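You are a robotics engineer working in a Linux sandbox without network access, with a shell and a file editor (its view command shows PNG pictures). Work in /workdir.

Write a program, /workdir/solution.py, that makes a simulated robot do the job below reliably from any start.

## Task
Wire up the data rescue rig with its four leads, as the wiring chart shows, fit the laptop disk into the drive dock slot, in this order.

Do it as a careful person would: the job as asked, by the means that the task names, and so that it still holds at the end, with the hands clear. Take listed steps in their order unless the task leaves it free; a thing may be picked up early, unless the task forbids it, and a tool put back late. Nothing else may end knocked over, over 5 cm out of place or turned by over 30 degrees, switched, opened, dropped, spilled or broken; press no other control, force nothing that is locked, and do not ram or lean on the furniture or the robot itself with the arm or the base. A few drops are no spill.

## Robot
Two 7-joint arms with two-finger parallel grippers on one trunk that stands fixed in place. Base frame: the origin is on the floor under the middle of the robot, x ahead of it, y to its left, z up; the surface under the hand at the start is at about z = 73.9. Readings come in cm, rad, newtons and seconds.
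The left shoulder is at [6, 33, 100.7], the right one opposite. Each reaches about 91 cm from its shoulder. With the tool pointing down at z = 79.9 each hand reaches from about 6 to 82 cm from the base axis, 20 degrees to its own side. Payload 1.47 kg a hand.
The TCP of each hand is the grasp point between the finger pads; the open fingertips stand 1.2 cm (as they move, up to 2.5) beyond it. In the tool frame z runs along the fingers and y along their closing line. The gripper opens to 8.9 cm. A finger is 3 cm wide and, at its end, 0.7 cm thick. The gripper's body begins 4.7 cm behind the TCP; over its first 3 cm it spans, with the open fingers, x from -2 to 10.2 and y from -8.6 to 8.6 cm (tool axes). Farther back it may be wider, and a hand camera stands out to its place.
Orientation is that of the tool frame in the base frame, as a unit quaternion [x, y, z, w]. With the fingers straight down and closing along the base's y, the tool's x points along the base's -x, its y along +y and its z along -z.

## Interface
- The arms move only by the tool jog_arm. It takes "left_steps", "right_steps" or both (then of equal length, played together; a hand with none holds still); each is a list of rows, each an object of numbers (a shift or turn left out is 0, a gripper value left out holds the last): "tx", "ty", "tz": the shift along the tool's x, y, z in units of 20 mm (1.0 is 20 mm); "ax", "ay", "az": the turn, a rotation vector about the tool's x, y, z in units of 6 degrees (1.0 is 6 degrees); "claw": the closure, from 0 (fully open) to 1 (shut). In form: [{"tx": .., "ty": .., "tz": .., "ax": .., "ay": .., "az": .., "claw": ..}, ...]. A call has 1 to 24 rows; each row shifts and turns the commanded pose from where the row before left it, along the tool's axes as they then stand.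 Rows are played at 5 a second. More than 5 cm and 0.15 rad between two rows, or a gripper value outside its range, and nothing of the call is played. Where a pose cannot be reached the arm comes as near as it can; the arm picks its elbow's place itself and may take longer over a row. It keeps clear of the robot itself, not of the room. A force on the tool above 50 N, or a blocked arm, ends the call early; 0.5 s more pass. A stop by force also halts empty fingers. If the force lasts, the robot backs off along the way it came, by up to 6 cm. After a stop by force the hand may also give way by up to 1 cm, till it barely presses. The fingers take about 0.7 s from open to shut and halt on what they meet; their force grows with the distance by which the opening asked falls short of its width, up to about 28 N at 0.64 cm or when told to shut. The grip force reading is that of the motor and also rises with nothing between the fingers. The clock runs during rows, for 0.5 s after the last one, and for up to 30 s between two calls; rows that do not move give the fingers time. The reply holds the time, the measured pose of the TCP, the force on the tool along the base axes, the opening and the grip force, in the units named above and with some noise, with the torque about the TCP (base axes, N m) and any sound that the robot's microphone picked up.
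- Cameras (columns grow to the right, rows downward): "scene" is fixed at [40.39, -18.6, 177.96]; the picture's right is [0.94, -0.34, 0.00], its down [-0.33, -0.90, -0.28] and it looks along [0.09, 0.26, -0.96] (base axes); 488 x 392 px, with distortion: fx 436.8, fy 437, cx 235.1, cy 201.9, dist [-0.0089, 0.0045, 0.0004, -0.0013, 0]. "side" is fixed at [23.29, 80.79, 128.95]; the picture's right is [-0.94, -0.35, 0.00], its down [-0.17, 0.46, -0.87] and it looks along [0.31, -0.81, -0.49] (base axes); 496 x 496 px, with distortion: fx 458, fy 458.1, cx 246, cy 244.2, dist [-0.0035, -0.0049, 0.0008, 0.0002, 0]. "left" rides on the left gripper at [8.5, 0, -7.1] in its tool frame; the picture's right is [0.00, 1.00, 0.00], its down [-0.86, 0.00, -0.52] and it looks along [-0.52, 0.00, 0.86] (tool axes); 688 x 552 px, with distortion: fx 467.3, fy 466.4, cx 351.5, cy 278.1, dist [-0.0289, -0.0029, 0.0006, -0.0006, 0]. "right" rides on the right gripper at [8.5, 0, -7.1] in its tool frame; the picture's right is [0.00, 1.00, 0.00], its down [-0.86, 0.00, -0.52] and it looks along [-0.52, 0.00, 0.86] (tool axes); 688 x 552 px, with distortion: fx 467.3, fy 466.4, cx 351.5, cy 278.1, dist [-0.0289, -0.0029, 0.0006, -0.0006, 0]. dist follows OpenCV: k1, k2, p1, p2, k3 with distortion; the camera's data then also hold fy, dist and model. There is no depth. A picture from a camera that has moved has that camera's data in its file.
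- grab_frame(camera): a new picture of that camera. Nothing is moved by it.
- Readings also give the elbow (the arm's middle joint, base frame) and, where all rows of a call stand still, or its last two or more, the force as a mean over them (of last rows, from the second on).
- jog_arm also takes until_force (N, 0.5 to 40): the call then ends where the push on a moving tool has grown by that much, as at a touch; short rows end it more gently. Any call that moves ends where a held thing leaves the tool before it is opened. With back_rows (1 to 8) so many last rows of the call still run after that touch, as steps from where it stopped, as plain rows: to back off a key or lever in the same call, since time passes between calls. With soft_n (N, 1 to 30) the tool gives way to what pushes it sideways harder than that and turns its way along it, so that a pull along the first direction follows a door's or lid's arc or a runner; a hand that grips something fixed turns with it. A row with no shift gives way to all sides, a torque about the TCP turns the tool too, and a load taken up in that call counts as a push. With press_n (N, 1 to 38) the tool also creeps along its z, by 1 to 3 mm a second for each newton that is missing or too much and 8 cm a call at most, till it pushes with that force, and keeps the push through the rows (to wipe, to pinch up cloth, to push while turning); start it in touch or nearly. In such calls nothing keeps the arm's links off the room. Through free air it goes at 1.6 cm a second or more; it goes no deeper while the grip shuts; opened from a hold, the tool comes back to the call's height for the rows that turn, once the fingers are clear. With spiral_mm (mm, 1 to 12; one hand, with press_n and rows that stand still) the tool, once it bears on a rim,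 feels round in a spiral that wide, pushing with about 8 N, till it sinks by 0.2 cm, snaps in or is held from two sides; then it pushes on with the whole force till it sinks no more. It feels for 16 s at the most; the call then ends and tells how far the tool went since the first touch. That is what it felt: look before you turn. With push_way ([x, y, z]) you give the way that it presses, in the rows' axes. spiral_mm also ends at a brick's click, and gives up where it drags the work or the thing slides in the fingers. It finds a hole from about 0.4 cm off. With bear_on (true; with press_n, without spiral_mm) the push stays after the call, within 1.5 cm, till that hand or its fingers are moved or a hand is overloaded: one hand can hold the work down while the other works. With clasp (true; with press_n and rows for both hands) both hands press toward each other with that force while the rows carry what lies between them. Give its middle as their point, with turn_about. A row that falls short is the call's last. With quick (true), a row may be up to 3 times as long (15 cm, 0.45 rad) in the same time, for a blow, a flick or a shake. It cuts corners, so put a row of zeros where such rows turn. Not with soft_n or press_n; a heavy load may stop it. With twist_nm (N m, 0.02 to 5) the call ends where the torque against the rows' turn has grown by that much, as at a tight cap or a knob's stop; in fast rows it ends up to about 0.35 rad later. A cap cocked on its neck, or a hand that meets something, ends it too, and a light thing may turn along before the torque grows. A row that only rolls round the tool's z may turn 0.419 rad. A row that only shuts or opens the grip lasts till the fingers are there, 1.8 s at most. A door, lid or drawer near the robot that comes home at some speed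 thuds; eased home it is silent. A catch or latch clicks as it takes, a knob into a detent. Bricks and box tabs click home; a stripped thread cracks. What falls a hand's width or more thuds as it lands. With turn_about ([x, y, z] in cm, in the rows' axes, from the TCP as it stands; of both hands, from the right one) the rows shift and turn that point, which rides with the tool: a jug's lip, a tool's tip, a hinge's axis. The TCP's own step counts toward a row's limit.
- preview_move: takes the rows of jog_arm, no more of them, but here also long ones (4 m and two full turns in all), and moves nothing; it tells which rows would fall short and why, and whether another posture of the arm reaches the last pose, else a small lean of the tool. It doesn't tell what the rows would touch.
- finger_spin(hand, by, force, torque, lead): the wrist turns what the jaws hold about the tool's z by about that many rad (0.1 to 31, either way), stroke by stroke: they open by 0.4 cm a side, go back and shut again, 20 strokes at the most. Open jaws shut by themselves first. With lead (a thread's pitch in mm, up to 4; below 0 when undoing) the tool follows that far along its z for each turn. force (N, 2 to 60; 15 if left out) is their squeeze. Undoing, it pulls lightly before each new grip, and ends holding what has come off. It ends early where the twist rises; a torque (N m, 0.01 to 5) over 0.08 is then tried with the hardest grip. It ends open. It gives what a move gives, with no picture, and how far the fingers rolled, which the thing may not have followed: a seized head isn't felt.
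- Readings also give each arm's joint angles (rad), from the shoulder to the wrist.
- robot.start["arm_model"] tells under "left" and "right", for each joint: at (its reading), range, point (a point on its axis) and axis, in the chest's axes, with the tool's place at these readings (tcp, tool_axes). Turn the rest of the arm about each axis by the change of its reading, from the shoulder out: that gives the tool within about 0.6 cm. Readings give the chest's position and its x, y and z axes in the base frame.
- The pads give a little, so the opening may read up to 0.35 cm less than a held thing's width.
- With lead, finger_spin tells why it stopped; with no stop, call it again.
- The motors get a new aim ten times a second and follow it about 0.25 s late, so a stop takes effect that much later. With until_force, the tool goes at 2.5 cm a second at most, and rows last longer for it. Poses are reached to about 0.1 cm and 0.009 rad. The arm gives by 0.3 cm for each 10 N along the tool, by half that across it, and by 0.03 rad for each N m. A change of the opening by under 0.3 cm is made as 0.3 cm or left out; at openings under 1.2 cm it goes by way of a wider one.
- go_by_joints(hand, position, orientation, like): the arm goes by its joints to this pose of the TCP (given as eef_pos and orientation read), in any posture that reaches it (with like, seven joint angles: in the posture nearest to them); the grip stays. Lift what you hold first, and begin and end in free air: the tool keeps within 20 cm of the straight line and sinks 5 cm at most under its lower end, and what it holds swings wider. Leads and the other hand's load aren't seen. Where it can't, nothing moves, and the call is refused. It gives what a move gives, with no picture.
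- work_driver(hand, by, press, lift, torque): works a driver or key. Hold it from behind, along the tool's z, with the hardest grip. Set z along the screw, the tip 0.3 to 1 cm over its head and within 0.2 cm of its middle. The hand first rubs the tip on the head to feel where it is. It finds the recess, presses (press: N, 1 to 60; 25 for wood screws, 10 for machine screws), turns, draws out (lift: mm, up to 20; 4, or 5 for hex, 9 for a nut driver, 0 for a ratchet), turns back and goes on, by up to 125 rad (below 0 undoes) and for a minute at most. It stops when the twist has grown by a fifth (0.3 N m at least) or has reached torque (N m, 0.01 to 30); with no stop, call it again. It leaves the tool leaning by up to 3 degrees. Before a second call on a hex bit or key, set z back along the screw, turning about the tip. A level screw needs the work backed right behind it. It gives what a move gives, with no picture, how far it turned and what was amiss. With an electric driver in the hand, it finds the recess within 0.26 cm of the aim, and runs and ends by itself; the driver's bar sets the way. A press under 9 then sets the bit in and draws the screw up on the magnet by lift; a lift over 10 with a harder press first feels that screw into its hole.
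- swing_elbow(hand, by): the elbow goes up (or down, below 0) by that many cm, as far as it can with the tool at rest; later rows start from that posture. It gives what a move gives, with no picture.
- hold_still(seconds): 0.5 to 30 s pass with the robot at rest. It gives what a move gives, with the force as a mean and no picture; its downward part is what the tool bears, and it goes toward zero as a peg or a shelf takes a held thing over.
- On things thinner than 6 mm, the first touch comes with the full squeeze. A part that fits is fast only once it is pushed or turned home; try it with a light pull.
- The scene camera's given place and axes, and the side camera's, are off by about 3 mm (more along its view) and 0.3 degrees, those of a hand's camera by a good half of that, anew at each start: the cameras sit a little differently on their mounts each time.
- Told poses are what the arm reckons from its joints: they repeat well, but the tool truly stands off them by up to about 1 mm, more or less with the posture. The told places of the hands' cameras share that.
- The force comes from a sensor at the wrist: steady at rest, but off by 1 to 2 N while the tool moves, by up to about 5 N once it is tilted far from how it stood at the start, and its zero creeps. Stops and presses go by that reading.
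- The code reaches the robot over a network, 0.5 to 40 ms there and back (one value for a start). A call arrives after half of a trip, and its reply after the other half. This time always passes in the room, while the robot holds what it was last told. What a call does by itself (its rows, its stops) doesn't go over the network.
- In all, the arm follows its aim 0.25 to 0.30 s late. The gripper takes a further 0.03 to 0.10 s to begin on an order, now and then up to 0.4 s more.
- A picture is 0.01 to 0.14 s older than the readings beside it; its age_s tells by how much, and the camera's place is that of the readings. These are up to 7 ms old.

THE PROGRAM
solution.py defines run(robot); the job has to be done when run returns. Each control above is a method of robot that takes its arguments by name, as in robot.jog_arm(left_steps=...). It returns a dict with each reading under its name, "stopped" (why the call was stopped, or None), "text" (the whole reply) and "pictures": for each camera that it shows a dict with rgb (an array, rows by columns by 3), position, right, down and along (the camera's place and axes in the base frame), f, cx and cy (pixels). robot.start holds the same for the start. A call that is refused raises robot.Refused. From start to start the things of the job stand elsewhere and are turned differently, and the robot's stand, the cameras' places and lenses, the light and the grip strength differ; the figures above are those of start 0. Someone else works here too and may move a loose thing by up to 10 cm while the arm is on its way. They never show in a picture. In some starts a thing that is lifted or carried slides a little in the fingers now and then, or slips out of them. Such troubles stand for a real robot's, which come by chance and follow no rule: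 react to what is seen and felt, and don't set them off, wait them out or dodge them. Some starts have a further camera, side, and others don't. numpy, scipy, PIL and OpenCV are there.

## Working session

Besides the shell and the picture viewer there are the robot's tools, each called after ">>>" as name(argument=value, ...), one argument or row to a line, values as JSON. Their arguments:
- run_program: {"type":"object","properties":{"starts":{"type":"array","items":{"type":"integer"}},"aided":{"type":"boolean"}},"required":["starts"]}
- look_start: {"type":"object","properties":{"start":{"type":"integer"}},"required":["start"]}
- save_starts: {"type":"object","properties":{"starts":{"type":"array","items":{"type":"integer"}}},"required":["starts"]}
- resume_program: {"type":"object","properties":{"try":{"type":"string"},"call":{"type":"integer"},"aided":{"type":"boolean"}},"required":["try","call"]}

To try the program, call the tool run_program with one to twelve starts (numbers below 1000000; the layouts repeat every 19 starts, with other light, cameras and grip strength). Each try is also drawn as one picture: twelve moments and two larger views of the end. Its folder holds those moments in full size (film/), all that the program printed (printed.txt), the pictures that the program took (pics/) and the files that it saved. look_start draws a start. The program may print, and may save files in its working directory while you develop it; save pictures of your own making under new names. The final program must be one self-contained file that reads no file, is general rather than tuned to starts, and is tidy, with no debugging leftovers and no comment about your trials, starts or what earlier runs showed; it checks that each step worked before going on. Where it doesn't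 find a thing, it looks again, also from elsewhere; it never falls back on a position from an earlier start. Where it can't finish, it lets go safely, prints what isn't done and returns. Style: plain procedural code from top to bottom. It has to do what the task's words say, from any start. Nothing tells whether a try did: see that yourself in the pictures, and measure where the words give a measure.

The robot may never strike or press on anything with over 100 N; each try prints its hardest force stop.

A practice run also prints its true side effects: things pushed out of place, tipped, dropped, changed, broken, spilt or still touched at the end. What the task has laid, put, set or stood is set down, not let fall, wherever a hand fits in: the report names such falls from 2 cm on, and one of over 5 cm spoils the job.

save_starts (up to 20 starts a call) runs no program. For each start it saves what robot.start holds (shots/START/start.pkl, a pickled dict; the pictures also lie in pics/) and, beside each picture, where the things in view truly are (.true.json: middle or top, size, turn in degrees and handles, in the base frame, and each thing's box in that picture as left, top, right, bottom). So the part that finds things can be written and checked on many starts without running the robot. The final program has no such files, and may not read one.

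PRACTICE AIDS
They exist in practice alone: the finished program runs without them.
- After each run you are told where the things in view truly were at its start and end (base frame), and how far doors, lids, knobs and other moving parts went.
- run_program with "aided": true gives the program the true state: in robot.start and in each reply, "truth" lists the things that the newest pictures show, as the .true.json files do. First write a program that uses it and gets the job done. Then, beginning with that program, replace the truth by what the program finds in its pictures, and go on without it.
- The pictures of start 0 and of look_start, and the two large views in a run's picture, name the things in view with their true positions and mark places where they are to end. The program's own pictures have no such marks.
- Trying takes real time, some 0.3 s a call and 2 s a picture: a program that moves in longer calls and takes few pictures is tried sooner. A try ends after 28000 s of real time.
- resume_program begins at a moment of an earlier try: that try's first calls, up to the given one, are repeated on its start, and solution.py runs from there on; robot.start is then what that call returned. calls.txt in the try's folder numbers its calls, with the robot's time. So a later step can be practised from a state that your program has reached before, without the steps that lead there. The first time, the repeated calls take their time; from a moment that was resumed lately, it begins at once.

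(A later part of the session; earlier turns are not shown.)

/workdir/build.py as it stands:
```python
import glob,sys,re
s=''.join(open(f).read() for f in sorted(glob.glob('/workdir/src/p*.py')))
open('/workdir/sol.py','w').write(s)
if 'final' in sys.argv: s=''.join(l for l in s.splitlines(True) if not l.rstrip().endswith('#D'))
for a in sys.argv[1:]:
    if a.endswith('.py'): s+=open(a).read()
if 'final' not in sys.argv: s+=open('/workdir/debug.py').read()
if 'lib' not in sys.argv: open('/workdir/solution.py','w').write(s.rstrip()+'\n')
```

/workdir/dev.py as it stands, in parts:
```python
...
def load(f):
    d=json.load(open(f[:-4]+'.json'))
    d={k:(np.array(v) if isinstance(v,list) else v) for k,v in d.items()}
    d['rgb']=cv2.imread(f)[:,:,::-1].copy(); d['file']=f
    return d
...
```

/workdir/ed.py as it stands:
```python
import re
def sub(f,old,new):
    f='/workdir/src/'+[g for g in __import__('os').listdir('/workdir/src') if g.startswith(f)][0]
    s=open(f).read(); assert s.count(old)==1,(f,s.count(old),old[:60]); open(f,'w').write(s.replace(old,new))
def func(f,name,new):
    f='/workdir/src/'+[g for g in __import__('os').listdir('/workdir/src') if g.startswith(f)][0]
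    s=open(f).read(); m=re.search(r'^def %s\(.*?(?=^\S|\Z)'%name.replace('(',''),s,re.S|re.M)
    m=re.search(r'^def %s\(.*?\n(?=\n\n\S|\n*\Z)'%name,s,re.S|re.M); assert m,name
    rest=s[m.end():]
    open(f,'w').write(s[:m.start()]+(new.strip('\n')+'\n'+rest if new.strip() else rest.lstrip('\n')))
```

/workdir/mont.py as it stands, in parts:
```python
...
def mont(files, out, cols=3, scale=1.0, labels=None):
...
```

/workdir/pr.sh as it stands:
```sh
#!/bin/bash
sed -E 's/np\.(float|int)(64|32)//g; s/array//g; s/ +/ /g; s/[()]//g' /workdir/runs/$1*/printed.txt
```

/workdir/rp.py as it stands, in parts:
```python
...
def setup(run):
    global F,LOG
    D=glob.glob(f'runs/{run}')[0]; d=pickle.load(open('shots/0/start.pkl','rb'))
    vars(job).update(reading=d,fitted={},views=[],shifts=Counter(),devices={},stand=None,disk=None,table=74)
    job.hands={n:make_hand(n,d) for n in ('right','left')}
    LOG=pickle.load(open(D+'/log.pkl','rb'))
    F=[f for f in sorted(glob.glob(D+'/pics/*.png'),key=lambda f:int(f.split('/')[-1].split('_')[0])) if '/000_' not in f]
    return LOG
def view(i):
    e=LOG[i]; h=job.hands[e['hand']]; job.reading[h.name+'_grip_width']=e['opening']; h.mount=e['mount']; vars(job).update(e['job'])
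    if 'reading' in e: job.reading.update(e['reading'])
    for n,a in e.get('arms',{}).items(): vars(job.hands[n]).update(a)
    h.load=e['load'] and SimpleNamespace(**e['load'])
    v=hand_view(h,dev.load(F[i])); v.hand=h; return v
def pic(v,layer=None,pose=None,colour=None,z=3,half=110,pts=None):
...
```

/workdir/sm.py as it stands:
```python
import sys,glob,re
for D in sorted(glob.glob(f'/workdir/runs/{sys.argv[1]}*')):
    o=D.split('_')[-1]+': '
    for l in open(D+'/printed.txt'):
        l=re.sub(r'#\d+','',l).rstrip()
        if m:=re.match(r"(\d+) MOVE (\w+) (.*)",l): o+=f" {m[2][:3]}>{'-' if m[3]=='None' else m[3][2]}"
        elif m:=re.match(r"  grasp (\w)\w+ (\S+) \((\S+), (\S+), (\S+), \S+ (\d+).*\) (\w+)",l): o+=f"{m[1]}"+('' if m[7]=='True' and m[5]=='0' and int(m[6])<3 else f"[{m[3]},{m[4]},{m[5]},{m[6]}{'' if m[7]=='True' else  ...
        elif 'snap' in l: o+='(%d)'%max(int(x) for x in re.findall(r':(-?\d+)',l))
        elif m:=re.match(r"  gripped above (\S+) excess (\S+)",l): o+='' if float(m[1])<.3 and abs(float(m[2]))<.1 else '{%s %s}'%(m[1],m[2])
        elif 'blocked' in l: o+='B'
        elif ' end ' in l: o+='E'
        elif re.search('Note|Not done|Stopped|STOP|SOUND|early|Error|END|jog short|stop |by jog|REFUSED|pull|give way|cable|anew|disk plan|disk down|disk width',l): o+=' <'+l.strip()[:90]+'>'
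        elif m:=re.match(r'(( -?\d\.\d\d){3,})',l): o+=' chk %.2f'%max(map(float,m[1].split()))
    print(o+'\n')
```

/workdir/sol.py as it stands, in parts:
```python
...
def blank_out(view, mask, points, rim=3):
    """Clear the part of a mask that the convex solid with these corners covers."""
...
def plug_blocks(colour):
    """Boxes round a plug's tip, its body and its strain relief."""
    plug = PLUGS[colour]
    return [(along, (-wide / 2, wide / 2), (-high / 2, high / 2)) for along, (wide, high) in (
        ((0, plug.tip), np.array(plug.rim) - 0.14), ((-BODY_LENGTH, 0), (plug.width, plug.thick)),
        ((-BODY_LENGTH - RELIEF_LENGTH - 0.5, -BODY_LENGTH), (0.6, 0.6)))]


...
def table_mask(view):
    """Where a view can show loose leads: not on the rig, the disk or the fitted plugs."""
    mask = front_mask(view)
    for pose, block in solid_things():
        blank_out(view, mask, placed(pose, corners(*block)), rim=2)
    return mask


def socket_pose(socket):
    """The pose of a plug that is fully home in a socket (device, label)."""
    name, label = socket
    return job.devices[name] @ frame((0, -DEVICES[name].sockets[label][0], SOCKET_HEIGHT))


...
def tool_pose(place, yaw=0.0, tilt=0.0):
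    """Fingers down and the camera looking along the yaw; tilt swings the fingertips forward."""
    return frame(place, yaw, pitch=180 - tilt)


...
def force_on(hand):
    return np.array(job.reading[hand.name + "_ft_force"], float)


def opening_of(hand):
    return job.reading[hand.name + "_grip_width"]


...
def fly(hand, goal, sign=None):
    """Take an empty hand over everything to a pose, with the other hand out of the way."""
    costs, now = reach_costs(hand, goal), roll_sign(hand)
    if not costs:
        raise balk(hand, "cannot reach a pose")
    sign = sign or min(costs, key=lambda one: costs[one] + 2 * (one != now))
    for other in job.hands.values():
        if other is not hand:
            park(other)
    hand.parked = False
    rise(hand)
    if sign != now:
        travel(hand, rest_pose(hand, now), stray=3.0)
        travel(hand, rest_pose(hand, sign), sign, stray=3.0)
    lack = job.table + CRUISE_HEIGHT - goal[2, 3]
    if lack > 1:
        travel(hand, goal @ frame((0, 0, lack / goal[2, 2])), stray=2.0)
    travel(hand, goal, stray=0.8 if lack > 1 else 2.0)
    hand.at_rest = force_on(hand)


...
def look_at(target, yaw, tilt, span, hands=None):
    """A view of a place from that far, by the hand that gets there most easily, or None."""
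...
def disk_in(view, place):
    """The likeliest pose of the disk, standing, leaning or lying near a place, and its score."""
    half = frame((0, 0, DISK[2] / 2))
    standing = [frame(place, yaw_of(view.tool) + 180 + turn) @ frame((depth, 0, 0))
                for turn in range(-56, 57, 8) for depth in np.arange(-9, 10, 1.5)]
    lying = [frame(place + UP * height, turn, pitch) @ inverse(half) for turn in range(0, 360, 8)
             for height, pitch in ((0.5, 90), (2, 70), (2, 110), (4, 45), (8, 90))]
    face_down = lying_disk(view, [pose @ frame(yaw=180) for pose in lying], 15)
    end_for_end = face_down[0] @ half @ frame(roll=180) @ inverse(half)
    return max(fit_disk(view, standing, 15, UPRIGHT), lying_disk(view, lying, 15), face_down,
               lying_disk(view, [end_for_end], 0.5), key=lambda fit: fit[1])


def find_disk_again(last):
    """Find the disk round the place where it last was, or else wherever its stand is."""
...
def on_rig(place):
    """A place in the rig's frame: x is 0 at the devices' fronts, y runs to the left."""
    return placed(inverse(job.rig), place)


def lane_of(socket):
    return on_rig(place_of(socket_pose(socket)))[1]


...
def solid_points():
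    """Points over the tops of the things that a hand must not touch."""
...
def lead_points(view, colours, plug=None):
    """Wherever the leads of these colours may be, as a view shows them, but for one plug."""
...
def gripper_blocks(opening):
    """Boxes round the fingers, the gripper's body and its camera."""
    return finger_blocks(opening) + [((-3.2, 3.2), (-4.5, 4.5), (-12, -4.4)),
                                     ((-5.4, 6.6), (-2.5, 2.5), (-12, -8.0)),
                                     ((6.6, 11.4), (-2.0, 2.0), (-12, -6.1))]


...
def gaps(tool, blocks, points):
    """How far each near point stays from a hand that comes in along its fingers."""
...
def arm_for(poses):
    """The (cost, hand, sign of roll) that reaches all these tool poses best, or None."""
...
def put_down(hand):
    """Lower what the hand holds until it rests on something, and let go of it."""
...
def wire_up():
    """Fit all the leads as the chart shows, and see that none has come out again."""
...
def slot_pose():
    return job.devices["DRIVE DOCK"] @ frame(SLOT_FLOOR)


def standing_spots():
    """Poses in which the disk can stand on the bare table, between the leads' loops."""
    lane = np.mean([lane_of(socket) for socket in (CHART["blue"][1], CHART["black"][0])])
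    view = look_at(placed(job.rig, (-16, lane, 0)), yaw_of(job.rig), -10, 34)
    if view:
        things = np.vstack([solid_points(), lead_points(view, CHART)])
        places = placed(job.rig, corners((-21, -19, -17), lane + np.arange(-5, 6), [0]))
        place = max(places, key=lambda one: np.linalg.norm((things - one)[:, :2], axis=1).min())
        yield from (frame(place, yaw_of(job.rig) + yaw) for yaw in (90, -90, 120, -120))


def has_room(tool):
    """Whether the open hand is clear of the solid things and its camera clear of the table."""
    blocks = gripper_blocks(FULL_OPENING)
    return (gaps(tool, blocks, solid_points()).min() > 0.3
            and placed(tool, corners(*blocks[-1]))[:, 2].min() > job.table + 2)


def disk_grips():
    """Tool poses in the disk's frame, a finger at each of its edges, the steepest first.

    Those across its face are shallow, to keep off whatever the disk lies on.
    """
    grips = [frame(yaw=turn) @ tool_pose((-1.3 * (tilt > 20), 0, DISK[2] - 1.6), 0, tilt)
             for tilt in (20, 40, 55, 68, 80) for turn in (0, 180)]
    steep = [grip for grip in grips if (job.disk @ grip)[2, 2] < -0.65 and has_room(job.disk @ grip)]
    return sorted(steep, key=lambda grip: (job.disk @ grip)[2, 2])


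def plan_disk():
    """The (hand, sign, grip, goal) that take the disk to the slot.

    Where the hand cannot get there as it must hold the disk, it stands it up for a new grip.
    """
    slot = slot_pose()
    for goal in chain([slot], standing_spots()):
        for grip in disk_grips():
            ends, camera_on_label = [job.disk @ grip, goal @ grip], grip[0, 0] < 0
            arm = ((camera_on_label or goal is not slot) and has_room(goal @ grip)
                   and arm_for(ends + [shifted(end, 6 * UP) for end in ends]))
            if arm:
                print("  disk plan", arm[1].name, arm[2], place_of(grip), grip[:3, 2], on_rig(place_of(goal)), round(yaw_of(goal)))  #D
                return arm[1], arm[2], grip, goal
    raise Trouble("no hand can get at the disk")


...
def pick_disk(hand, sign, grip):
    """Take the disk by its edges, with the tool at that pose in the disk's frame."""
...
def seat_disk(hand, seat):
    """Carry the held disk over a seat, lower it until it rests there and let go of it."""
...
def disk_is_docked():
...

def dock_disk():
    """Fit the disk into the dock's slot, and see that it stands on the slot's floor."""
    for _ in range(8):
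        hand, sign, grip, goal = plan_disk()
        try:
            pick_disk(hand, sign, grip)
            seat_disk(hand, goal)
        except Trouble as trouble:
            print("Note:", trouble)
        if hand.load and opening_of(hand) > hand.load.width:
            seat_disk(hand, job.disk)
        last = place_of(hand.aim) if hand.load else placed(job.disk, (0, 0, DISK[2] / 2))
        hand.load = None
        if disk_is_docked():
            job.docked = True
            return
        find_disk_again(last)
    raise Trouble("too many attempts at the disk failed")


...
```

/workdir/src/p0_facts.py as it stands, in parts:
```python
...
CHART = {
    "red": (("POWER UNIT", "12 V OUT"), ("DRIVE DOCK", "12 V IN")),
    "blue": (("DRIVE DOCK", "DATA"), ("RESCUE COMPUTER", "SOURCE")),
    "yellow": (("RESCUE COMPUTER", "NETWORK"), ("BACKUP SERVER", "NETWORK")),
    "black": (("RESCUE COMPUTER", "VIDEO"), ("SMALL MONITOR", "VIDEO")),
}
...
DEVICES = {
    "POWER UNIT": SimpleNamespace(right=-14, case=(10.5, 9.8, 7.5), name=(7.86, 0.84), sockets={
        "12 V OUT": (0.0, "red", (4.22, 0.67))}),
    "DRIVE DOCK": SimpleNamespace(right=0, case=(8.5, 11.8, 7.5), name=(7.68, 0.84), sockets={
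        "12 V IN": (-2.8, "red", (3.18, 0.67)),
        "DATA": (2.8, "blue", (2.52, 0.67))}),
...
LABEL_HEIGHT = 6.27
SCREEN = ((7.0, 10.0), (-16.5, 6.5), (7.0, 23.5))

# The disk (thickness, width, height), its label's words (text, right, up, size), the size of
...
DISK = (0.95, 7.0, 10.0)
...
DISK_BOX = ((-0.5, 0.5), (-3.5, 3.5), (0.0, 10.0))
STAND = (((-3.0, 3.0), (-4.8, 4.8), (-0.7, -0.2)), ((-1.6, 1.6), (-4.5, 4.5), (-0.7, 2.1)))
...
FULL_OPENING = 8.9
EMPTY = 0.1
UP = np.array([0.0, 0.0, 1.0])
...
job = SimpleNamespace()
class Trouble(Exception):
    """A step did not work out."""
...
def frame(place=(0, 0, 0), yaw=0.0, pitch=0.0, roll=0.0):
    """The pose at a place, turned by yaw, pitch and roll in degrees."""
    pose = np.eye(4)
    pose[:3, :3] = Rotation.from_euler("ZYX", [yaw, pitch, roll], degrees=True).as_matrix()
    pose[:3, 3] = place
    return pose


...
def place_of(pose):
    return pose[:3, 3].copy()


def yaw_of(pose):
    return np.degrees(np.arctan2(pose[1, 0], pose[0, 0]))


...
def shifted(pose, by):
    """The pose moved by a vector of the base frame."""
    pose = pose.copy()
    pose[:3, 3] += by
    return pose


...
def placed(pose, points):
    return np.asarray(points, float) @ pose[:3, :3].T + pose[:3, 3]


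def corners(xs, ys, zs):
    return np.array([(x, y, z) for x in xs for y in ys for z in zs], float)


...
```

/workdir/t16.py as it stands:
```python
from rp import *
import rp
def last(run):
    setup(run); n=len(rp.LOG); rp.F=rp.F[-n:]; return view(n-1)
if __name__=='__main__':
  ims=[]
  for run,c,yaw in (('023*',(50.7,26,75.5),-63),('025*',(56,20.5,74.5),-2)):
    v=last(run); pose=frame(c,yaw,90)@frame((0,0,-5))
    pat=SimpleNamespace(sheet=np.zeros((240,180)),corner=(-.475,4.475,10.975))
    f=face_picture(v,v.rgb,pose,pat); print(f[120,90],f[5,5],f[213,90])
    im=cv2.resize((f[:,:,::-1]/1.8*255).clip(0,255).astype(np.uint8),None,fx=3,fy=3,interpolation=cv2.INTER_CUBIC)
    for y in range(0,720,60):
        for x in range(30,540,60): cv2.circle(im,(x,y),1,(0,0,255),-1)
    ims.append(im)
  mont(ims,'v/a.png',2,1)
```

```bash
cd /workdir && sed -i 's/|give way|cable/|give way|cable|anew|disk plan|disk down|disk width/; s/|docked|/|/' sm.py && python sm.py 031 | sed -E 's/ +/ /g'
```

```text
start100: bla>Sr(15) yel>Br(16) yel>Rr(13) bla>Rr(17) blu>Dr(12) blu>Rr(16) red>Dl(10) red>Pl(9) <0.34 0.18 0.04 0.32 0.28 0.26 0.16 0.28 disk plan left -1 [0. 0. 8.4] [ 0.34 0. -0.9> <disk width 7.0 [ 0.2 -0.1 -0.9] 6.87> <Note: something slipped from the left hand> <disk anew [-27.39 10.93 0.59] [ 1. -0.02 -0. ] 0.72> <disk plan left 1 [ 1.3 -0. 8.4] [-0.82 0. -0.57] [-21. -20.94 0. ] 86> <disk width 7.0 [ 0.1 -0.3 -0.2] 0.1>E <disk down [ 0.22 0.05 -0.02]> <disk anew [-20.95 -20.84 4.97] [0. 0. 1.] 0.95> <disk plan left -1 [0. 0. 8.4] [ 0.34 0. -0.94] [ 5.32 -0. 4.4 ] -4> <disk width 7.0 [ 0.4 -0.2 -0.4] 6.12>E <disk down [ 0.09 -0.14 -0.12]> <END 8 657>

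start101: bla>Sr(19) bla>-r[2.0,0,0,0 aside] yel>Br(12) yel>Rr(12) bla>Rr(11) blu>Dr(17) blu>Rr(9) red>Dl(12) red>Pl(11) <0.36 0.18 0.10 0.33 0.26 0.23 0.12 0.27 disk plan left -1 [0. 0. 8.4] [ 0.34 0. -0.9> <disk width 7.0 [ 1.1 -0.3 -0.2] 6.91> <Note: something slipped from the left hand> <disk anew [-20.19 30.76 0.81] [-1. -0.01 -0.06] 0.94> <disk plan left -1 [-1.3 0. 8.4] [ 0.98 0. -0.17] [ 5.32 -0.04 4.4 ] -7> <disk width 7.05 [0.1 0.5 0.2] 0.1>E <disk down [-0.18 0.09 3. ]>E <disk down [-0.19 -0.04 2.99]>E <disk down [0.24 0.14 0.17]> <give way [ 1.5 -2.1 -1.9] [66.54 14.06 88.23]> <give way [ 0.8 -2.2 -2.8] [68.88 10.79 90.82]> <give way [ 1.5 -2.1 -2.3] [69.98 7.77 90.82]> <END 8 694>

start102: bla>Sr(19) bla>-r[2.5,10,0,3 aside] yel>Br(11) yel>Rr(12) bla>Rr(14) red>-l[2.0,0,0,0 aside] red>-l[2.5,10,0,0 aside] blu>Rl[2.5,-10,0,0 aside] blu>Rl(14) blu>Dl(13) red>Dl(17) red>Pl(12) <0.37 0.17 0.00 0.31 0.34 0.26 0.11 0.33 disk plan left -1 [0. 0. 8.4] [ 0.34 0. -0.9> <disk width 7.0 [0.4 0.3 0.3] 6.88> <Note: something slipped from the left hand> <disk anew [-9.34 41.03 1.66] [0.96 0.29 0.03] 0.39> <disk anew [-17.62 24.84 6.24] [-0.81 -0.04 0.58] 0.12> <disk anew [-10.78 17.42 8.42] [0. 0. 1.] 0.26> <disk anew [-19.65 37.77 6.7 ] [ 0.66 -0.13 0.74] 0.3> <disk anew [-16.18 25.58 2.42] [-0.94 -0.13 0.3 ] 0.23> <Stopped: the disk was not found> <Not done: the disk is not in the dock> <END 8 887>

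start105: bla>Sr(15) bla>-r[2.0,0,0,0 aside] yel>Br(12) yel>Rr(16) bla>Rr(14) blu>Rl[2.5,22,0,0 aside] blu>Rl(16) blu>Dl(8) red>Dl(18) red>Pl(15) <0.33 0.18 0.09 0.34 0.23 0.23 0.12 0.22 disk plan left -1 [0. 0. 8.4] [ 0.34 0. -0.9> <disk width 7.0 [-0.1 0.1 0. ] 6.99> <Note: something slipped from the left hand> <disk anew [-16.42 10.36 1.3 ] [ 0.99 -0.14 -0.07] 0.74> <disk plan left 1 [ 1.3 -0. 8.4] [-0.82 0. -0.57] [-21. -20.89 0. ] 88> <disk width 7.0 [1.2 0.4 3.1] 0.1>E <disk down [ 0.14 -0.03 0.18]> <disk anew [-20.88 -20.64 4.92] [0. 0. 1.] 0.94> <disk plan left -1 [0. 0. 8.4] [ 0.34 0. -0.94] [ 5.32 -0.02 4.4 ] -2> <disk width 7.0 [ 0.4 -0.3 -0.5] 6.24>E <disk down [ 0.03 0.03 -0. ]> <END 8 746>

start107: bla>Sr(17) bla>-r[2.0,0,0,0 aside] yel>Br(12) yel>Rl(14) bla>Rr(11) blu>Rl(12) blu>Dl(12) red>Dl(12) red>Pl(8) <0.33 0.16 0.10 0.30 0.29 0.23 0.16 0.22 disk plan left -1 [0. 0. 8.4] [ 0.34 0. -0.9> <disk width 7.01 [0.4 0.2 0.4] 6.96> <Note: something slipped from the left hand> <disk anew [-3.54 18.64 0.78] [ 1. 0.03 -0.04] 0.59> <disk anew [-3.44 18.68 0.65] [1. 0. 0.03] 0.68> <Stopped: no hand can get at the disk> <Not done: the disk is not in the dock> <END 8 533>

start108: bla>Sr(13) bla>-r[2.0,0,0,0 aside] yel>Br(12) yel>Rr(11) bla>Rr(20) blu>Rr(17) blu>Dl(11) red>Dl(10) red>Pl(8) <0.31 0.14 0.06 0.29 0.25 0.22 0.14 0.27 disk plan left -1 [0. 0. 8.4] [ 0.34 0. -0.9> <disk width 6.99 [-0.6 0.1 0.3] 6.97> <Note: something slipped from the left hand> <disk anew [-12.33 17.18 7.73] [0. 0. 1.] 0.93> <disk plan left -1 [0. 0. 8.4] [ 0.34 0. -0.94] [ 5.32 -0. 4.4 ] -7> <disk width 6.99 [-0.2 0. 0.2] 9.0>E <disk down [ 0.08 0. -0.01]> <END 8 555>

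start109: bla>Sr(21) yel>Br(12) yel>Rr[2.0,0,180,0](12) bla>Rr[2.0,0,180,0](15) blu>Rr(11) blu>Dr(14) red>Dl(15) red>Pl(19) <0.36 0.18 0.05 0.32 0.32 0.27 0.14 0.27 disk plan left -1 [0. 0. 8.4] [ 0.34 0. -0.9> <disk width 6.99 [ 0.6 -0.8 0.3] 6.92> <Note: something slipped from the left hand> <disk anew [-18.16 28.98 0.76] [-1. -0.01 -0.04] 0.93> <disk plan left -1 [-1.3 0. 8.4] [ 0.98 0. -0.17] [5.32 0.01 4.4 ] -2> <disk width 7.09 [-0.1 0.2 0.3] 0.1>E <disk down [-0.09 -0.16 2.93]>E <disk down [-0.27 0.05 2.93]>E <disk down [0.25 0.05 2.93]>E <disk down [-0.58 0.12 2.95]>E <disk down [0.42 0.15 2.86]>E <disk down [-0.07 0.2 2.96]>E <disk down [-0.2 -0.14 2.96]> <Note: the disk did not go down all the way>E <disk down [ 0.21 -0.29 -0.01]> <disk anew [-17.98 28.78 0.82] [-1. -0.01 -0.06] 0.96> <disk plan left -1 [-1.3 0. 8.4] [ 0.98 0. -0.17] [5.32 0.01 4.4 ] -2> <disk width 7.09 [ 0.6 -0.3 0.6] 0.1>E <disk down [-0.06 -0.01 2.99]>E <disk down [-0.48 0.05 2.99]>E <disk down [-0.13 -0.02 2.97]>E <disk down [-0.57 0.03 2.96]>E <disk down [0.34 0.04 2.87]>E <disk down [-0.19 0.2 2.93]>E <disk down [-0.11 -0.29 2.93]> <Note: the disk did not go down all the way>E <disk down [ 0.12 -0. 0.07]> <disk anew [-18.02 28.75 0.84] [-1. -0.02 -0.06] 0.95> <disk plan left -1 [-1.3 0. 8.4] [ 0.98 0. -0.17] [5.32 0.01 4.4 ] -2> <disk width 7.05 [0.2 0. 0.2] 0.1>E <disk down [-0.15 -0.03 2.97]>E <disk down [-0.27 0.05 2.96]>E <disk down [ 0.08 -0.03 2.96]>E <disk down [-0.65 0.09 2.96]>E <disk down [0.46 0.03 2.97]>E <disk down [-0.14 0.23 2.96]>E <disk down [ 0.1 -0.11 3. ]> <Note: the disk did not go down all the way>E <disk down [ 0.47 -0.14 -0.04]> <disk anew [-17.89 28.52 0.83] [-1. -0.02 -0.05] 0.95> <disk plan left -1 [-1.3 0. 8.4] [ 0.98 0. -0.17] [5.32 0.01 4.4 ] -2> <disk width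 7.05 [ 0.8 -0.1 0.8] 0.1>E <disk down [-0.09 -0.04 3.05]>E <disk down [-0.23 0. 3.09]>E <disk down [-0.04 -0.08 3.02]>E <disk down [-0.54 -0.06 3. ]>E <disk down [0.29 0. 2.95]>E <disk down [-0.09 0.17 2.96]>E <disk down [-0.02 -0.22 3.01]> <Note: the disk did not go down all the way>E <disk down [ 0.31 -0.15 0. ]> <disk anew [-17.78 28.35 0.8 ] [-1. -0.02 -0.05] 0.94> <disk plan left -1 [-1.3 0. 8.4] [ 0.98 0. -0.17] [5.32 0.01 4.4 ] -2> <Note: the disk is no longer where it was> <disk anew [-9. 29.07 0.58] [-1. -0.01 0.01] 0.95> <disk plan left -1 [-1.3 0. 8.4] [ 0.98 0. -0.17] [5.32 0.01 4.4 ] -2> <disk width 7.05 [0.3 0. 0.2] 0.11>E <disk down [ 0.13 -0.07 3.02]>E <disk down [-0.22 -0.12 3.02]>E <disk down [-0.1 -0.07 3.01]>E <disk down [-0.46 -0.02 3.01]>E <disk down [0.16 0.02 3. ]>E <disk down [-0.04 0.16 3.01]>E <disk down [-0.3 -0.21 3.02]> <Note: the disk did not go down all the way>E <disk down [0.61 0.19 0.01]> <disk anew [-9.26 29.01 0.56] [-1. -0.01 0.01] 0.96> <disk plan left -1 [-1.3 0. 8.4] [ 0.98 0. -0.17] [5.32 0.01 4.4 ] -2> <disk width 7.09 [0.1 0.3 0.4] 0.1>E <disk down [-0.33 -0.11 2.95]>E <disk down [-0.18 0.07 2.96]>E <disk down [0.18 0.08 2.95]>E <disk down [-0.26 -0.02 2.98]>E <disk down [ 0.49 -0.14 2.84]>E <disk down [0.13 0.16 2.98]>E <disk down [-0.01 -0.17 2.95]> <Note: the disk did not go down all the way>E <disk down [ 0.52 0.14 -0.01]> <disk anew [-9.51 28.99 0.56] [-1. -0. 0.01] 0.96> <Stopped: too many attempts at the disk failed> <Not done: the disk is not in the dock> <END 8 1530>

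start110: bla>Sr(11) bla>-r[2.0,0,0,0 aside] yel>Br(14) yel>Rl(11) bla>Rr(13) blu>Rl[2.0,22,0,0 aside] blu>Rl(18) blu>Dl(12) red>Pl(16) red>Dl(17) <0.33 0.17 -0.05 0.32 0.21 0.24 0.14 0.25 disk plan left -1 [0. 0. 8.4] [ 0.34 0. -0.> <disk width 7.0 [-0.2 -0.3 -0.7] 6.95> <Note: something slipped from the left hand> <disk anew [ 3.87 14.65 5.7 ] [ 0.99 -0.12 0.12] 0.63> <Stopped: no hand can get at the disk> <Not done: the disk is not in the dock> <END 8 655>

start113: bla>Sr(11) bla>-r[2.0,0,0,0 aside] yel>Br(11) yel>Rl(12) bla>Rr(14) blu>Rl(10) blu>Dl(8) red>Dl(11) red>Pl(18) <0.34 0.16 0.07 0.33 0.26 0.25 0.10 0.27 disk plan left -1 [0. 0. 8.4] [ 0.34 0. -0.9> <disk width 7.0 [ 0.4 -0.2 0.9] 6.91> <Note: something slipped from the left hand> <disk anew [-23. 30.27 0.54] [-1. -0.01 -0. ] 0.94> <disk plan left -1 [-1.3 0. 8.4] [ 0.98 0. -0.17] [ 5.32 -0.02 4.4 ] -7> <disk width 7.04 [-0.3 -0.9 3. ] 0.1>E <disk down [-0.1 -0.07 2.95]>E <disk down [-0.14 0.09 2.98]>E <disk down [0.12 0.13 2.95]>E <disk down [-0.42 0.07 2.98]>E <disk down [0.39 0.03 2.89]>E <disk down [-0.15 0.29 2.99]>E <disk down [ 0.03 -0.16 2.99]> <Note: the disk did not go down all the way>E <disk down [ 0.76 -0.05 -0.2 ]> <disk anew [-22.65 29.98 0.56] [-1. -0.01 -0.01] 0.96> <disk plan left -1 [-1.3 0. 8.4] [ 0.98 0. -0.17] [ 5.32 -0.02 4.4 ] -7> <disk width 7.07 [ 0.1 -0.3 1.8] 0.1>E <disk down [ 0.07 -0.08 2.96]>E <disk down [-0.42 0.05 2.94]>E <disk down [0.29 0.01 2.87]>E <disk down [-0.33 0.08 2.99]>E <disk down [ 0.31 -0.05 2.87]>E <disk down [-0.09 0.15 2.91]>E <disk down [-0.14 -0.2 2.94]> <Note: the disk did not go down all the way>E <disk down [ 0.63 0.33 -0.06]> <disk anew [-22.7 29.55 0.58] [-1. -0.01 -0.01] 0.95> <disk plan left -1 [-1.3 0. 8.4] [ 0.98 0. -0.17] [ 5.32 -0.02 4.4 ] -7>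 <disk width 7.04 [ 0.1 -0.9 2.1] 0.13>E <disk down [-0.24 -0.05 2.97]>E <disk down [-0.22 -0. 3.01]>E <disk down [ 0.09 -0.06 2.98]>E <disk down [-0.39 0.01 2.99]>E <disk down [0.45 0.02 2.95]>E <disk down [-0.18 0.11 3.08]>E <disk down [ 0.07 -0.15 2.98]> <Note: the disk did not go down all the way>E <disk down [ 0.74 0.02 -0.02]> <disk anew [-22.44 29.44 0.56] [-1. -0.01 -0. ] 0.96> <disk plan left -1 [-1.3 0. 8.4] [ 0.98 0. -0.17] [ 5.32 -0.02 4.4 ] -7> <disk width 7.04 [ 0.8 -0.4 0.9] 0.1>E <disk down [ 0.14 -0.03 2.91]>E <disk down [-0.18 0.07 2.95]>E <disk down [0.3 0.05 2.73]>E <disk down [-0.35 0.05 2.92]>E <disk down [0.3 0.03 2.73]>E <disk down [0.02 0.26 2.92]>E <disk down [ 0.02 -0.19 2.94]> <Note: the disk did not go down all the way>E <disk down [ 0.56 -0.08 -0.06]> <disk anew [-22.17 29.39 0.56] [-1. -0.01 -0. ] 0.96> <disk plan left -1 [-1.3 0. 8.4] [ 0.98 0. -0.17] [ 5.32 -0.02 4.4 ] -7> <disk width 7.04 [ 0.8 -0.4 1.7] 0.1>E <disk down [0.1 0. 2.93]>E <disk down [-0.3 0.13 2.94]>E <disk down [0.26 0.11 2.96]>E <disk down [-0.6 0.09 2.99]>E <disk down [ 0.46 -0.01 2.89]>E <disk down [-0.16 0.24 2.95]>E <disk down [-0.19 -0.12 2.93]> <Note: the disk did not go down all the way>E <disk down [ 0.59 -0.07 -0.14]> <disk anew [-21.87 29.27 0.57] [-1. -0.01 -0. ] 0.96> <disk plan left -1 [-1.3 0. 8.4] [ 0.98 0. -0.17] [ 5.32 -0.02 4.4 ] -7> <STOP jog_arm stopped in row 1 (left hand): the held thing left the tool; the commanded pos> <disk width 0.0 [-1.8 -1.1 6.9] 0.45> <Note: something slipped from the left hand> <give way [-1.9 -0.7 5.8] [43.48 43.66 77.05]> <disk anew [-19.22 31.58 0.55] [-1. -0.01 -0.01] 0.96> <disk plan left -1 [-1.3 0. 8.4] [ 0.98 0. -0.17] [ 5.32 -0.02 4.4 ] -7> <disk width 7.04 [ 0. -0.3 1. ] 0.1>E <disk down [-0.01 0. 2.93]>E <disk down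 [-0.19 -0.07 2.99]>E <disk down [ 0.1 -0.09 2.97]>E <disk down [-0.51 -0.08 2.99]>E <disk down [ 0.39 -0.04 2.82]>E <disk down [-0.08 0.12 2.97]>E <disk down [-0.12 -0.25 2.98]> <Note: the disk did not go down all the way>E <disk down [0.74 0.07 0.1 ]> <disk anew [-19.23 31.49 0.56] [-1. -0.01 -0.01] 0.96> <Stopped: too many attempts at the disk failed> <Not done: the disk is not in the dock> <END 8 1570>

start97: bla>Sr(11) bla>-r[2.5,0,0,0 aside] yel>Br(12) yel>Rr(12) bla>Rr(16) red>-l[2.0,0,0,0 aside] red>-l[2.0,0,0,0 aside] blu>Rl(12) blu>Dl(14) red>Dl(18) red>Pl(13) <0.34 0.16 0.08 0.27 0.26 0.23 0.08 0.26 disk plan left -1 [0. 0. 8.4] [ 0.34 0. -0.9> <disk width 6.99 [-1. -0.3 -0.6] 6.9> <Note: something slipped from the left hand> <disk anew [ 3.9 14.84 4.47] [ 0.9 -0.04 0.43] 0.29> <disk anew [-12.47 10.17 1.19] [ 0.99 0.1 -0.07] 0.72> <disk plan right -1 [ 1.3 -0. 8.4] [-0.82 0. -0.57] [-21. -20.74 0. ] 84> <by jog [ 0.56 -0.17 0. 2.19 0.12 1.26 -2.52] [38.37 5.67 89.85]> <by jog [-0.62 -0.66 1.59 2.43 1.69 0.4 -0.98] [43.12 10.58 81.51]> <disk width 7.16 [ 3.5 -1.6 2.4] 0.1> <Note: the disk is caught> <by jog [-1.13 -0.95 1.94 2.03 1.82 0.49 -0.98] [45.52 13.22 85.02]> <Stopped: something slipped from the right hand> <Not done: the disk is not in the dock> <END 8 662>

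start98: bla>Sr(13) bla>-r[2.0,0,0,0 aside] yel>Br(11) yel>Rl(12) bla>Rr(12) blu>Rr(12) blu>Dl(15) red>Dl(17) red>Pl(12) <0.34 0.17 0.04 0.33 0.26 0.24 0.11 0.24 disk plan left -1 [0. 0. 8.4] [ 0.34 0. -0.9> <disk width 7.0 [0.2 0. 1.1] 6.93> <Note: something slipped from the left hand> <disk anew [-9.6 36.03 -0.26] [0. 0. 1.] 0.39> <disk anew [-9.35 33.25 2.11] [-0.96 -0.12 -0.24] 0.93> <disk plan left -1 [-1.3 0. 8.4] [ 0.98 0. -0.17] [ 5.32 -0. 4.4 ] -4> <STOP go_by_joints stopped (left hand): the force on the tool passed its limit at 62 N (the> <stop stopped (left hand): the force on the tool passed its limit at 62 N (the readings are> <Note: the left arm was held up on its way> <disk anew [-6.65 47.55 1.19] [ 0.99 -0.02 -0.13] 0.27> <disk anew [-9.44 33.21 2.31] [-0.95 -0.14 -0.27] 0.92> <disk plan left -1 [-1.3 0. 8.4] [ 0.98 0. -0.17] [ 5.32 -0. 4.4 ] -4> <Note: the hand met something above the disk> <give way [ 6.9 -1.8 -12.5] [53.37 53.37 83.18]> <give way [ 7.1 -1.8 -12.2] [53.72 53.27 83.9 ]> <give way [ 7. -1.4 -12.5] [53.86 53.24 89.83]> <give way [ 7. -1.5 -12.5] [56.29 52.75 89.83]> <give way [ 6.9 -1.4 -12.6] [58.72 52.23 89.83]> <give way [ 7.2 -1.5 -12.5] [61.11 51.75 89.83]> <give way [ 7.2 -1.5 -12.6] [63.59 51.23 89.83]> <give way [ 7.2 -1.5 -12.4] [66.06 50.72 89.83]> <Note: the left hand does not come free> <give way [ 6.9 -1.6 -12.6] [68.56 50.2 89.83]> <give way [ 6.9 -1.4 -12.6] [70.94 49.64 89.83]> <give way [ 7. -1.6 -12.6] [73.33 49.16 89.83]> <give way [ 7.1 -1.2 -12.4] [75.75 48.61 89.83]> <jog short None [-2.67 0.4 3.86]> <give way [ 6.3 -1.3 -12.8] [ 31.01 36.02 100.83]> <disk anew [-9.3 34.09 1.46] [ 0.99 -0.14 0.09] 0.37> <disk anew [-9.36 33.21 2.18] [-0.96 -0.13 -0.25] 0.94> <disk plan left -1 [-1.3 0. 8.4] [ 0.98 0. -0.17] [ 5.32 -0.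 4.4 ] -4> <Note: the hand met something above the disk> <disk anew [-7.64 44.5 4.86] [ 0.95 -0.15 0.28] 0.14> <disk anew [-9.36 33.26 2.18] [-0.96 -0.13 -0.24] 0.93> <disk plan left -1 [-1.3 0. 8.4] [ 0.98 0. -0.17] [ 5.32 -0. 4.4 ] -4> <Note: the hand met something above the disk> <disk anew [-6.41 43.6 6.9 ] [ 1. -0.07 0.01] 0.3> <disk anew [-9.35 33.22 2.16] [-0.96 -0.12 -0.25] 0.94> <disk plan left -1 [-1.3 0. 8.4] [ 0.98 0. -0.17] [ 5.32 -0. 4.4 ] -4> <Note: the hand met something above the disk> <disk anew [-7.69 44.52 4.92] [ 0.94 -0.16 0.29] 0.15> <disk anew [-9.33 33.21 2.03] [-0.97 -0.1 -0.24] 0.94> <disk plan left -1 [-1.3 0. 8.4] [ 0.98 0. -0.17] [ 5.32 -0. 4.4 ] -4> <Note: the hand met something above the disk> <disk anew [-6.41 42.97 6.96] [ 0.99 -0.08 0.11] 0.27> <disk anew [-9.38 33.22 2.11] [-0.96 -0.12 -0.24] 0.95> <disk plan left -1 [-1.3 0. 8.4] [ 0.98 0. -0.17] [ 5.32 -0. 4.4 ] -4> <Note: the hand met something above the disk> <disk anew [-6.43 43.33 7.07] [ 1. -0.06 0.03] 0.29> <disk anew [-9.32 33.23 2.03] [-0.97 -0.11 -0.23] 0.94> <Stopped: too many attempts at the disk failed> <Not done: the disk is not in the dock> <END 8 937>

start99: bla>Sr(16) bla>-r[2.0,0,0,0 aside] yel>Br(18) yel>Rr(13) bla>Rr(22) blu>Dr[2.0,22,0,0 aside] blu>Rr(16) blu>Dl(11) red>Dl(9) red>Pl(19) <0.34 0.16 -0.07 0.30 0.21 0.23 0.14 0.23 disk plan left -1 [0. 0. 8.4] [ 0.34 0. -0.> <disk width 7.0 [ 0.2 0.9 -0.4] 6.95> <Note: something slipped from the left hand> <disk anew [-21.95 16.8 0.69] [ 1. -0.01 -0.03] 0.75> <disk plan left 1 [ 1.3 -0. 8.4] [-0.82 0. -0.57] [-21. -20.89 0. ] 95> <disk width 7.0 [-1.9 0. 4.5] 0.1>E <disk down [ 0.03 -0.01 0.12]> <disk anew [-20.95 -20.87 5.12] [0. 0. 1.] 0.92> <disk plan left -1 [0. 0. 8.4] [ 0.34 0. -0.94] [ 5.32 -0.01 4.4 ] 5> <disk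 width 7.0 [ 1.1 0.4 -0.5] 6.23>E <disk down [ 0.09 -0.02 0.02]> <END 8 750>
```

```bash
cd /workdir && ./pr.sh 031_start109 | grep -n -A12 "disk width 7.09" | head -14 | cut -c1-150; python - <<'E'
from t16 import *
ims=[]
L=setup('031*109'); I=[i for i,e in enumerate(L) if e['load'] and 'colour' not in e['load']]
for i in I[3:5]: ims.append(pic(view(i),z=1))
for run in ('031*102','031*110','031*107','031*97'):
    L=setup(run); I=[i for i,e in enumerate(L) if e['load'] and 'colour' not in e['load']]
    ims.append(pic(view(I[0]+2),z=1))
mont(ims,'v/a.png',3,.65)
E
```

```text
115: disk width 7.09 [-0.1 0.2 0.3] 0.1
116-#65 held disk [ 0.25 -0.03 0.13 0.33 0.34 0.7 ] 0.89
117-#66 held disk [ 0.05 0.03 0.01 0.85 -0.26 -0.23] 0.84
118-#67 held disk [ 0.12 0.04 0.02 0.94 -0.69 -0.39] 0.83
119-3.89:-0 3.67:-0 3.48:3 3.48:5 3.47:6 3.42:7 3.39:9 3.37:10 3.36:12 3.35:12 end [-0.4 0. 12.2]
120-#68 held disk [-0.22 0.14 0.04 1.45 1.42 0.66] 0.89
121- disk down [-0.09 -0.16 2.93]
122-#69 held disk [-0.04 0.12 -0.01 1.24 0.18 0.99] 0.91
123-3.93:0 3.65:1 3.43:3 3.42:5 3.42:7 3.41:8 3.40:10 3.40:12 3.39:14 end [-1.7 -0.1 13.7]
124-#70 held disk [ 0.04 0.13 0.02 1.32 -0.17 0.9 ] 0.9
125- disk down [-0.27 0.05 2.93]
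126-#71 held disk [ 0.01 0.12 0. 1.3 -0.03 0.91] 0.9
127-3.90:0 3.62:1 3.42:2 3.41:7 3.41:8 3.40:10 3.39:11 3.37:13 end [-1.7 0.1 12.9]
--
```

View /workdir/v/a.png

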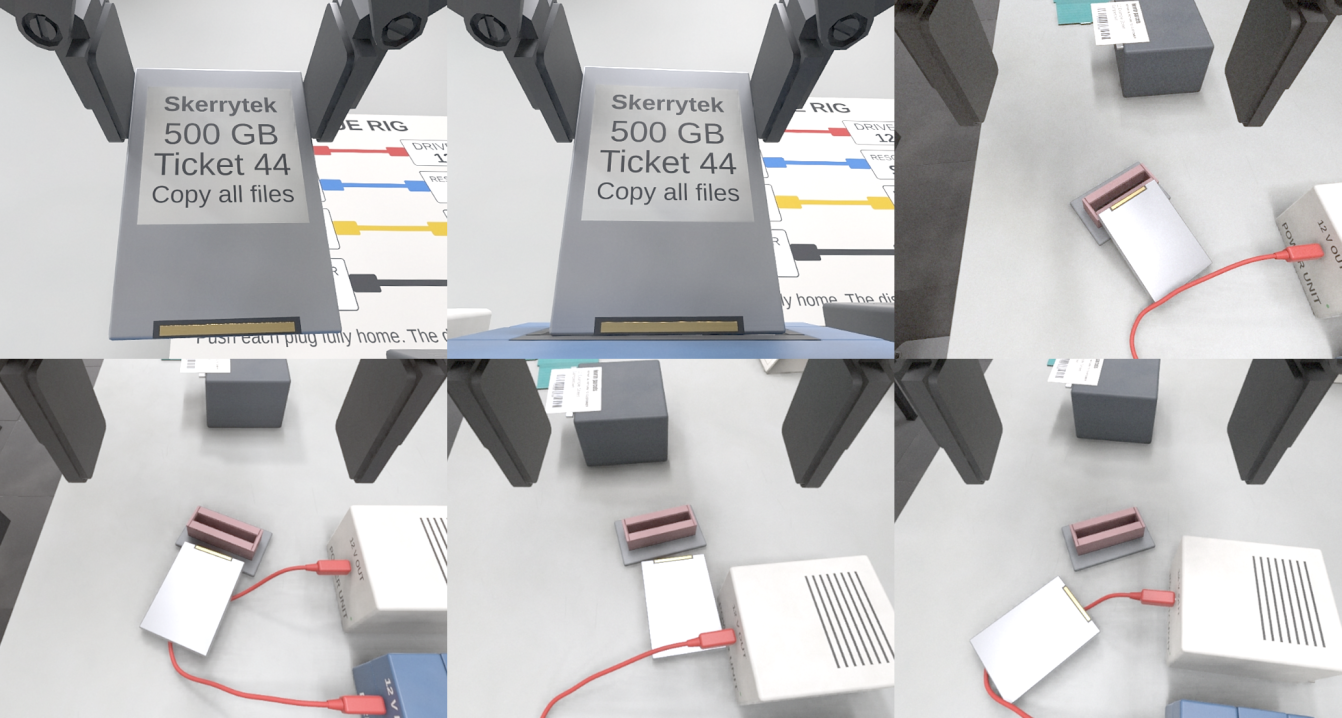

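```bash
cd /workdir && python - <<'E'
import json,glob
for n in (1,7,14,18):
  for f in glob.glob(f'shots/{n}/**/*.true.json',recursive=True):
    d=json.load(open(f)); t=[t for t in (d if isinstance(d,list) else d.get('things',d)) if 'label' in t['name']]
    if len(t)>1: print(n,[(x['name'],x.get('centre'),x['size'],x.get('foot_top_z')) for x in t]); break
print({t['name'] for f in glob.glob('shots/*/**/*.true.json',recursive=True) for t in (lambda d:d if isinstance(d,list) else d.get('things',d))(json.load(open(f)))})
from ed import *
sub('p0','''SCREEN = ((7.0, 10.0), (-16.5, 6.5), (7.0, 23.5))
''','''
# Boxes (x, y and z ranges) round the monitor's screen, in the monitor's frame, and round the
# label feeder at the other end of the row, in the dock's.
SCREEN = ((7.0, 10.0), (-16.5, 6.5), (7.0, 23.5))
FEEDER = ((-18.0, -4.0), (39.5, 49.5), (0.0, 8.0))
''')
func('p2','solid_things','''
def rig_things():
    """Boxes (pose and ranges) round the label feeder, the devices and the fitted plugs."""
    boxes = [(job.rig, FEEDER), (job.devices["SMALL MONITOR"], SCREEN)]
    for name, pose in job.devices.items():
        deep, wide, high = DEVICES[name].case
        boxes.append((pose, ((0, deep), (-wide / 2, wide / 2), (0, high))))
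    for socket, colour in job.fitted.items():
        boxes += [(socket_pose(socket), block) for block in plug_blocks(colour)]
    return boxes


def solid_things():
    """Boxes round all that a hand must keep off: the rig, the stand and the disk."""
    return rig_things() + [(job.stand, block) for block in STAND] + [(job.disk, DISK_BOX)]
''')
sub('p4','''    half = frame((0, 0, DISK[2] / 2))
    standing''','''    for pose, block in rig_things():
        blank_out(view, view.open, placed(pose, corners(*block)))
    half = frame((0, 0, DISK[2] / 2))
    standing''')
sub('p4','(4, 45), (8, 90))','(4, 45))')
sub('p3','''    hand.at_rest = force_on(hand)
''','''    if np.linalg.norm(force_on(hand)) < 6:
        hand.at_rest = force_on(hand)
''')
func('p7','standing_spots','''
def regrip_seats():
    """Poses for the disk on the bare table between the leads' loops: standing, then lying."""
    lane = np.mean([lane_of(socket) for socket in (CHART["blue"][1], CHART["black"][0])])
    view = look_at(placed(job.rig, (-16, lane, 0)), yaw_of(job.rig), -10, 34)
    if not view:
        return
    things = np.vstack([solid_points(), lead_points(view, CHART)])
    spots = [job.rig @ frame(place) for place in corners((-20, -18), lane + np.arange(-5, 6), [0])]
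    spot = max(spots, key=lambda one: np.linalg.norm((things - place_of(one))[:, :2], axis=1).min())
    for yaw in (90, -90, 120, -120):
        yield spot @ frame(yaw=yaw)
    for yaw in (180, 0, 150, -150):
        yield (spot @ frame((0, 0, DISK[0] / 2), yaw, 90)
               @ frame((0, 0, -DISK[2] / 2), 180 * (job.disk[2, 0] > 0)))
''')
func('p7','plan_disk','''
def plan_disk():
    """The (hand, sign, grip, seat) that take the disk to the slot or, if it has fallen, nearer.

    A fallen disk is stood up for a new grip, or first laid where there is room to do so.
    """
    moves = ((grip, seat) for seat in regrip_seats() for grip in disk_grips())
    for grip, seat in chain([(edge_grip(20), slot_pose())], moves):
        ends = [job.disk @ grip, seat @ grip]
        arm = all(map(has_room, ends)) and arm_for(ends + [shifted(end, 6 * UP) for end in ends])
        if arm:
            print("  disk plan", arm[1].name, arm[2], place_of(grip), grip[:3, 2], on_rig(place_of(seat)), round(yaw_of(seat)))  #D
            return arm[1], arm[2], grip, seat
    raise Trouble("no hand can get at the disk")
''')
func('p7','disk_grips','''
def edge_grip(tilt):
    """The tool's pose in the disk's frame with a finger at each edge and the camera on the label.

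    A grip across the disk's face is shallow, to keep off whatever the disk lies on.
    """
    return tool_pose((-1.3 * (tilt > 20), 0, DISK[2] - 1.6), 0, tilt)


def disk_grips():
    """Grips from both sides of the disk, the steepest first."""
    grips = [frame(yaw=turn) @ edge_grip(tilt) for tilt in (20, 40, 55, 75, 95) for turn in (0, 180)]
    return sorted(grips, key=lambda grip: (job.disk @ grip)[2, 2])
''')
func('p7','has_room','''
def has_room(tool):
    """Whether the open hand points downward, clear of the solid things and of the table."""
    blocks = gripper_blocks(FULL_OPENING)
    wrist = (-6.0, 6.0), (-6.0, 6.0), (-20.0, -11.0)
    return (tool[2, 2] < -0.55 and placed(tool, corners(*blocks[-1]))[:, 2].min() > job.table + 2
            and gaps(tool, blocks + [wrist], solid_points()).min() > 0.3)
''')
func('p7','dock_disk','''
def move_disk(hand, sign, grip, seat):
    """Take the disk to a seat, or else back to where it was. Gives the place to look for it."""
    for goal in (seat, None):
        try:
            if goal is seat:
                pick_disk(hand, sign, grip)
            if hand.load and opening_of(hand) > hand.load.width:
                seat_disk(hand, job.disk if goal is None else goal)
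        except Trouble as trouble:
            print("Note:", trouble)
    if not hand.load:
        return placed(job.disk, (0, 0, DISK[2] / 2))
    if opening_of(hand) >= EMPTY:
        put_down(hand)
    hand.load = None
    return place_of(hand.aim)


def dock_disk():
    """Fit the disk into the dock's slot, and see that it stands on the slot's floor."""
    for _ in range(10):
        last = move_disk(*plan_disk())
        if disk_is_docked():
            job.docked = True
            return
        find_disk_again(last)
        wire_up()
    raise Trouble("too many attempts at the disk failed")
''')
E
python build.py lib; python - <<'E'
from t16 import *
for run in ('031*102','031*110','031*107','031*97','031*98','031*109','031*113','031*101','031*108'):
    L=setup(run); job.balks=Counter(); I=[i for i,e in enumerate(L) if e['load'] and 'colour' not in e['load']]
    place=np.r_[L[I[0]]['job']['disk'][:2,3],L[I[0]]['job']['table']]
    import io,contextlib
    for k in (2,3):
        v=view(I[0]+k)
        with contextlib.redirect_stdout(io.StringIO()): p,s=disk_in(v,place)
        if s>.6: break
    job.disk=p
    print(run,k,round(float(s),2),on_rig(placed(p,(0,0,5))),p[2,:3],[round(np.degrees(np.arccos(-g[2,2]))) for g in disk_grips() if has_room(p@g)])
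E
```

```text
{'yellow network plug', 'black video lead', 'label feeder', 'wiring chart', 'red power lead', 'red power plug', 'blue data lead', 'laptop disk', 'yellow network lead', 'drive stand', 'drive dock slot', 'blue data plug', 'black video plug', 'return label'}
031*102 3 0.29 [-11.28   6.64   3.98] [-0.76  0.11 -0.64] [95, 75]
031*110 3 0.36 [-12.99   4.77   3.75] [ 0.84 -0.31  0.45] [55, 75, 40, 95]
031*107 2 0.61 [-3.57 18.86  1.27] [0.99 0.   0.15] []
031*97 3 0.72 [-12.47  10.17   1.18] [ 0.99  0.1  -0.07] [95, 75, 55, 40]
031*98 3 0.93 [-9.35 33.25  2.13] [-0.96 -0.12 -0.24] []
031*109 2 0.93 [-18.16  28.98   0.75] [-1.   -0.01 -0.04] [95]
031*113 2 0.94 [-23.    30.27   0.54] [-1.   -0.01 -0.  ] [95, 75, 55, 40]
031*101 2 0.94 [-20.19  30.75   0.82] [-1.   -0.01 -0.06] [95]
031*108 2 0.93 [-12.33  17.18   7.73] [0. 0. 1.] [20, 20, 40, 40, 55, 55]
```

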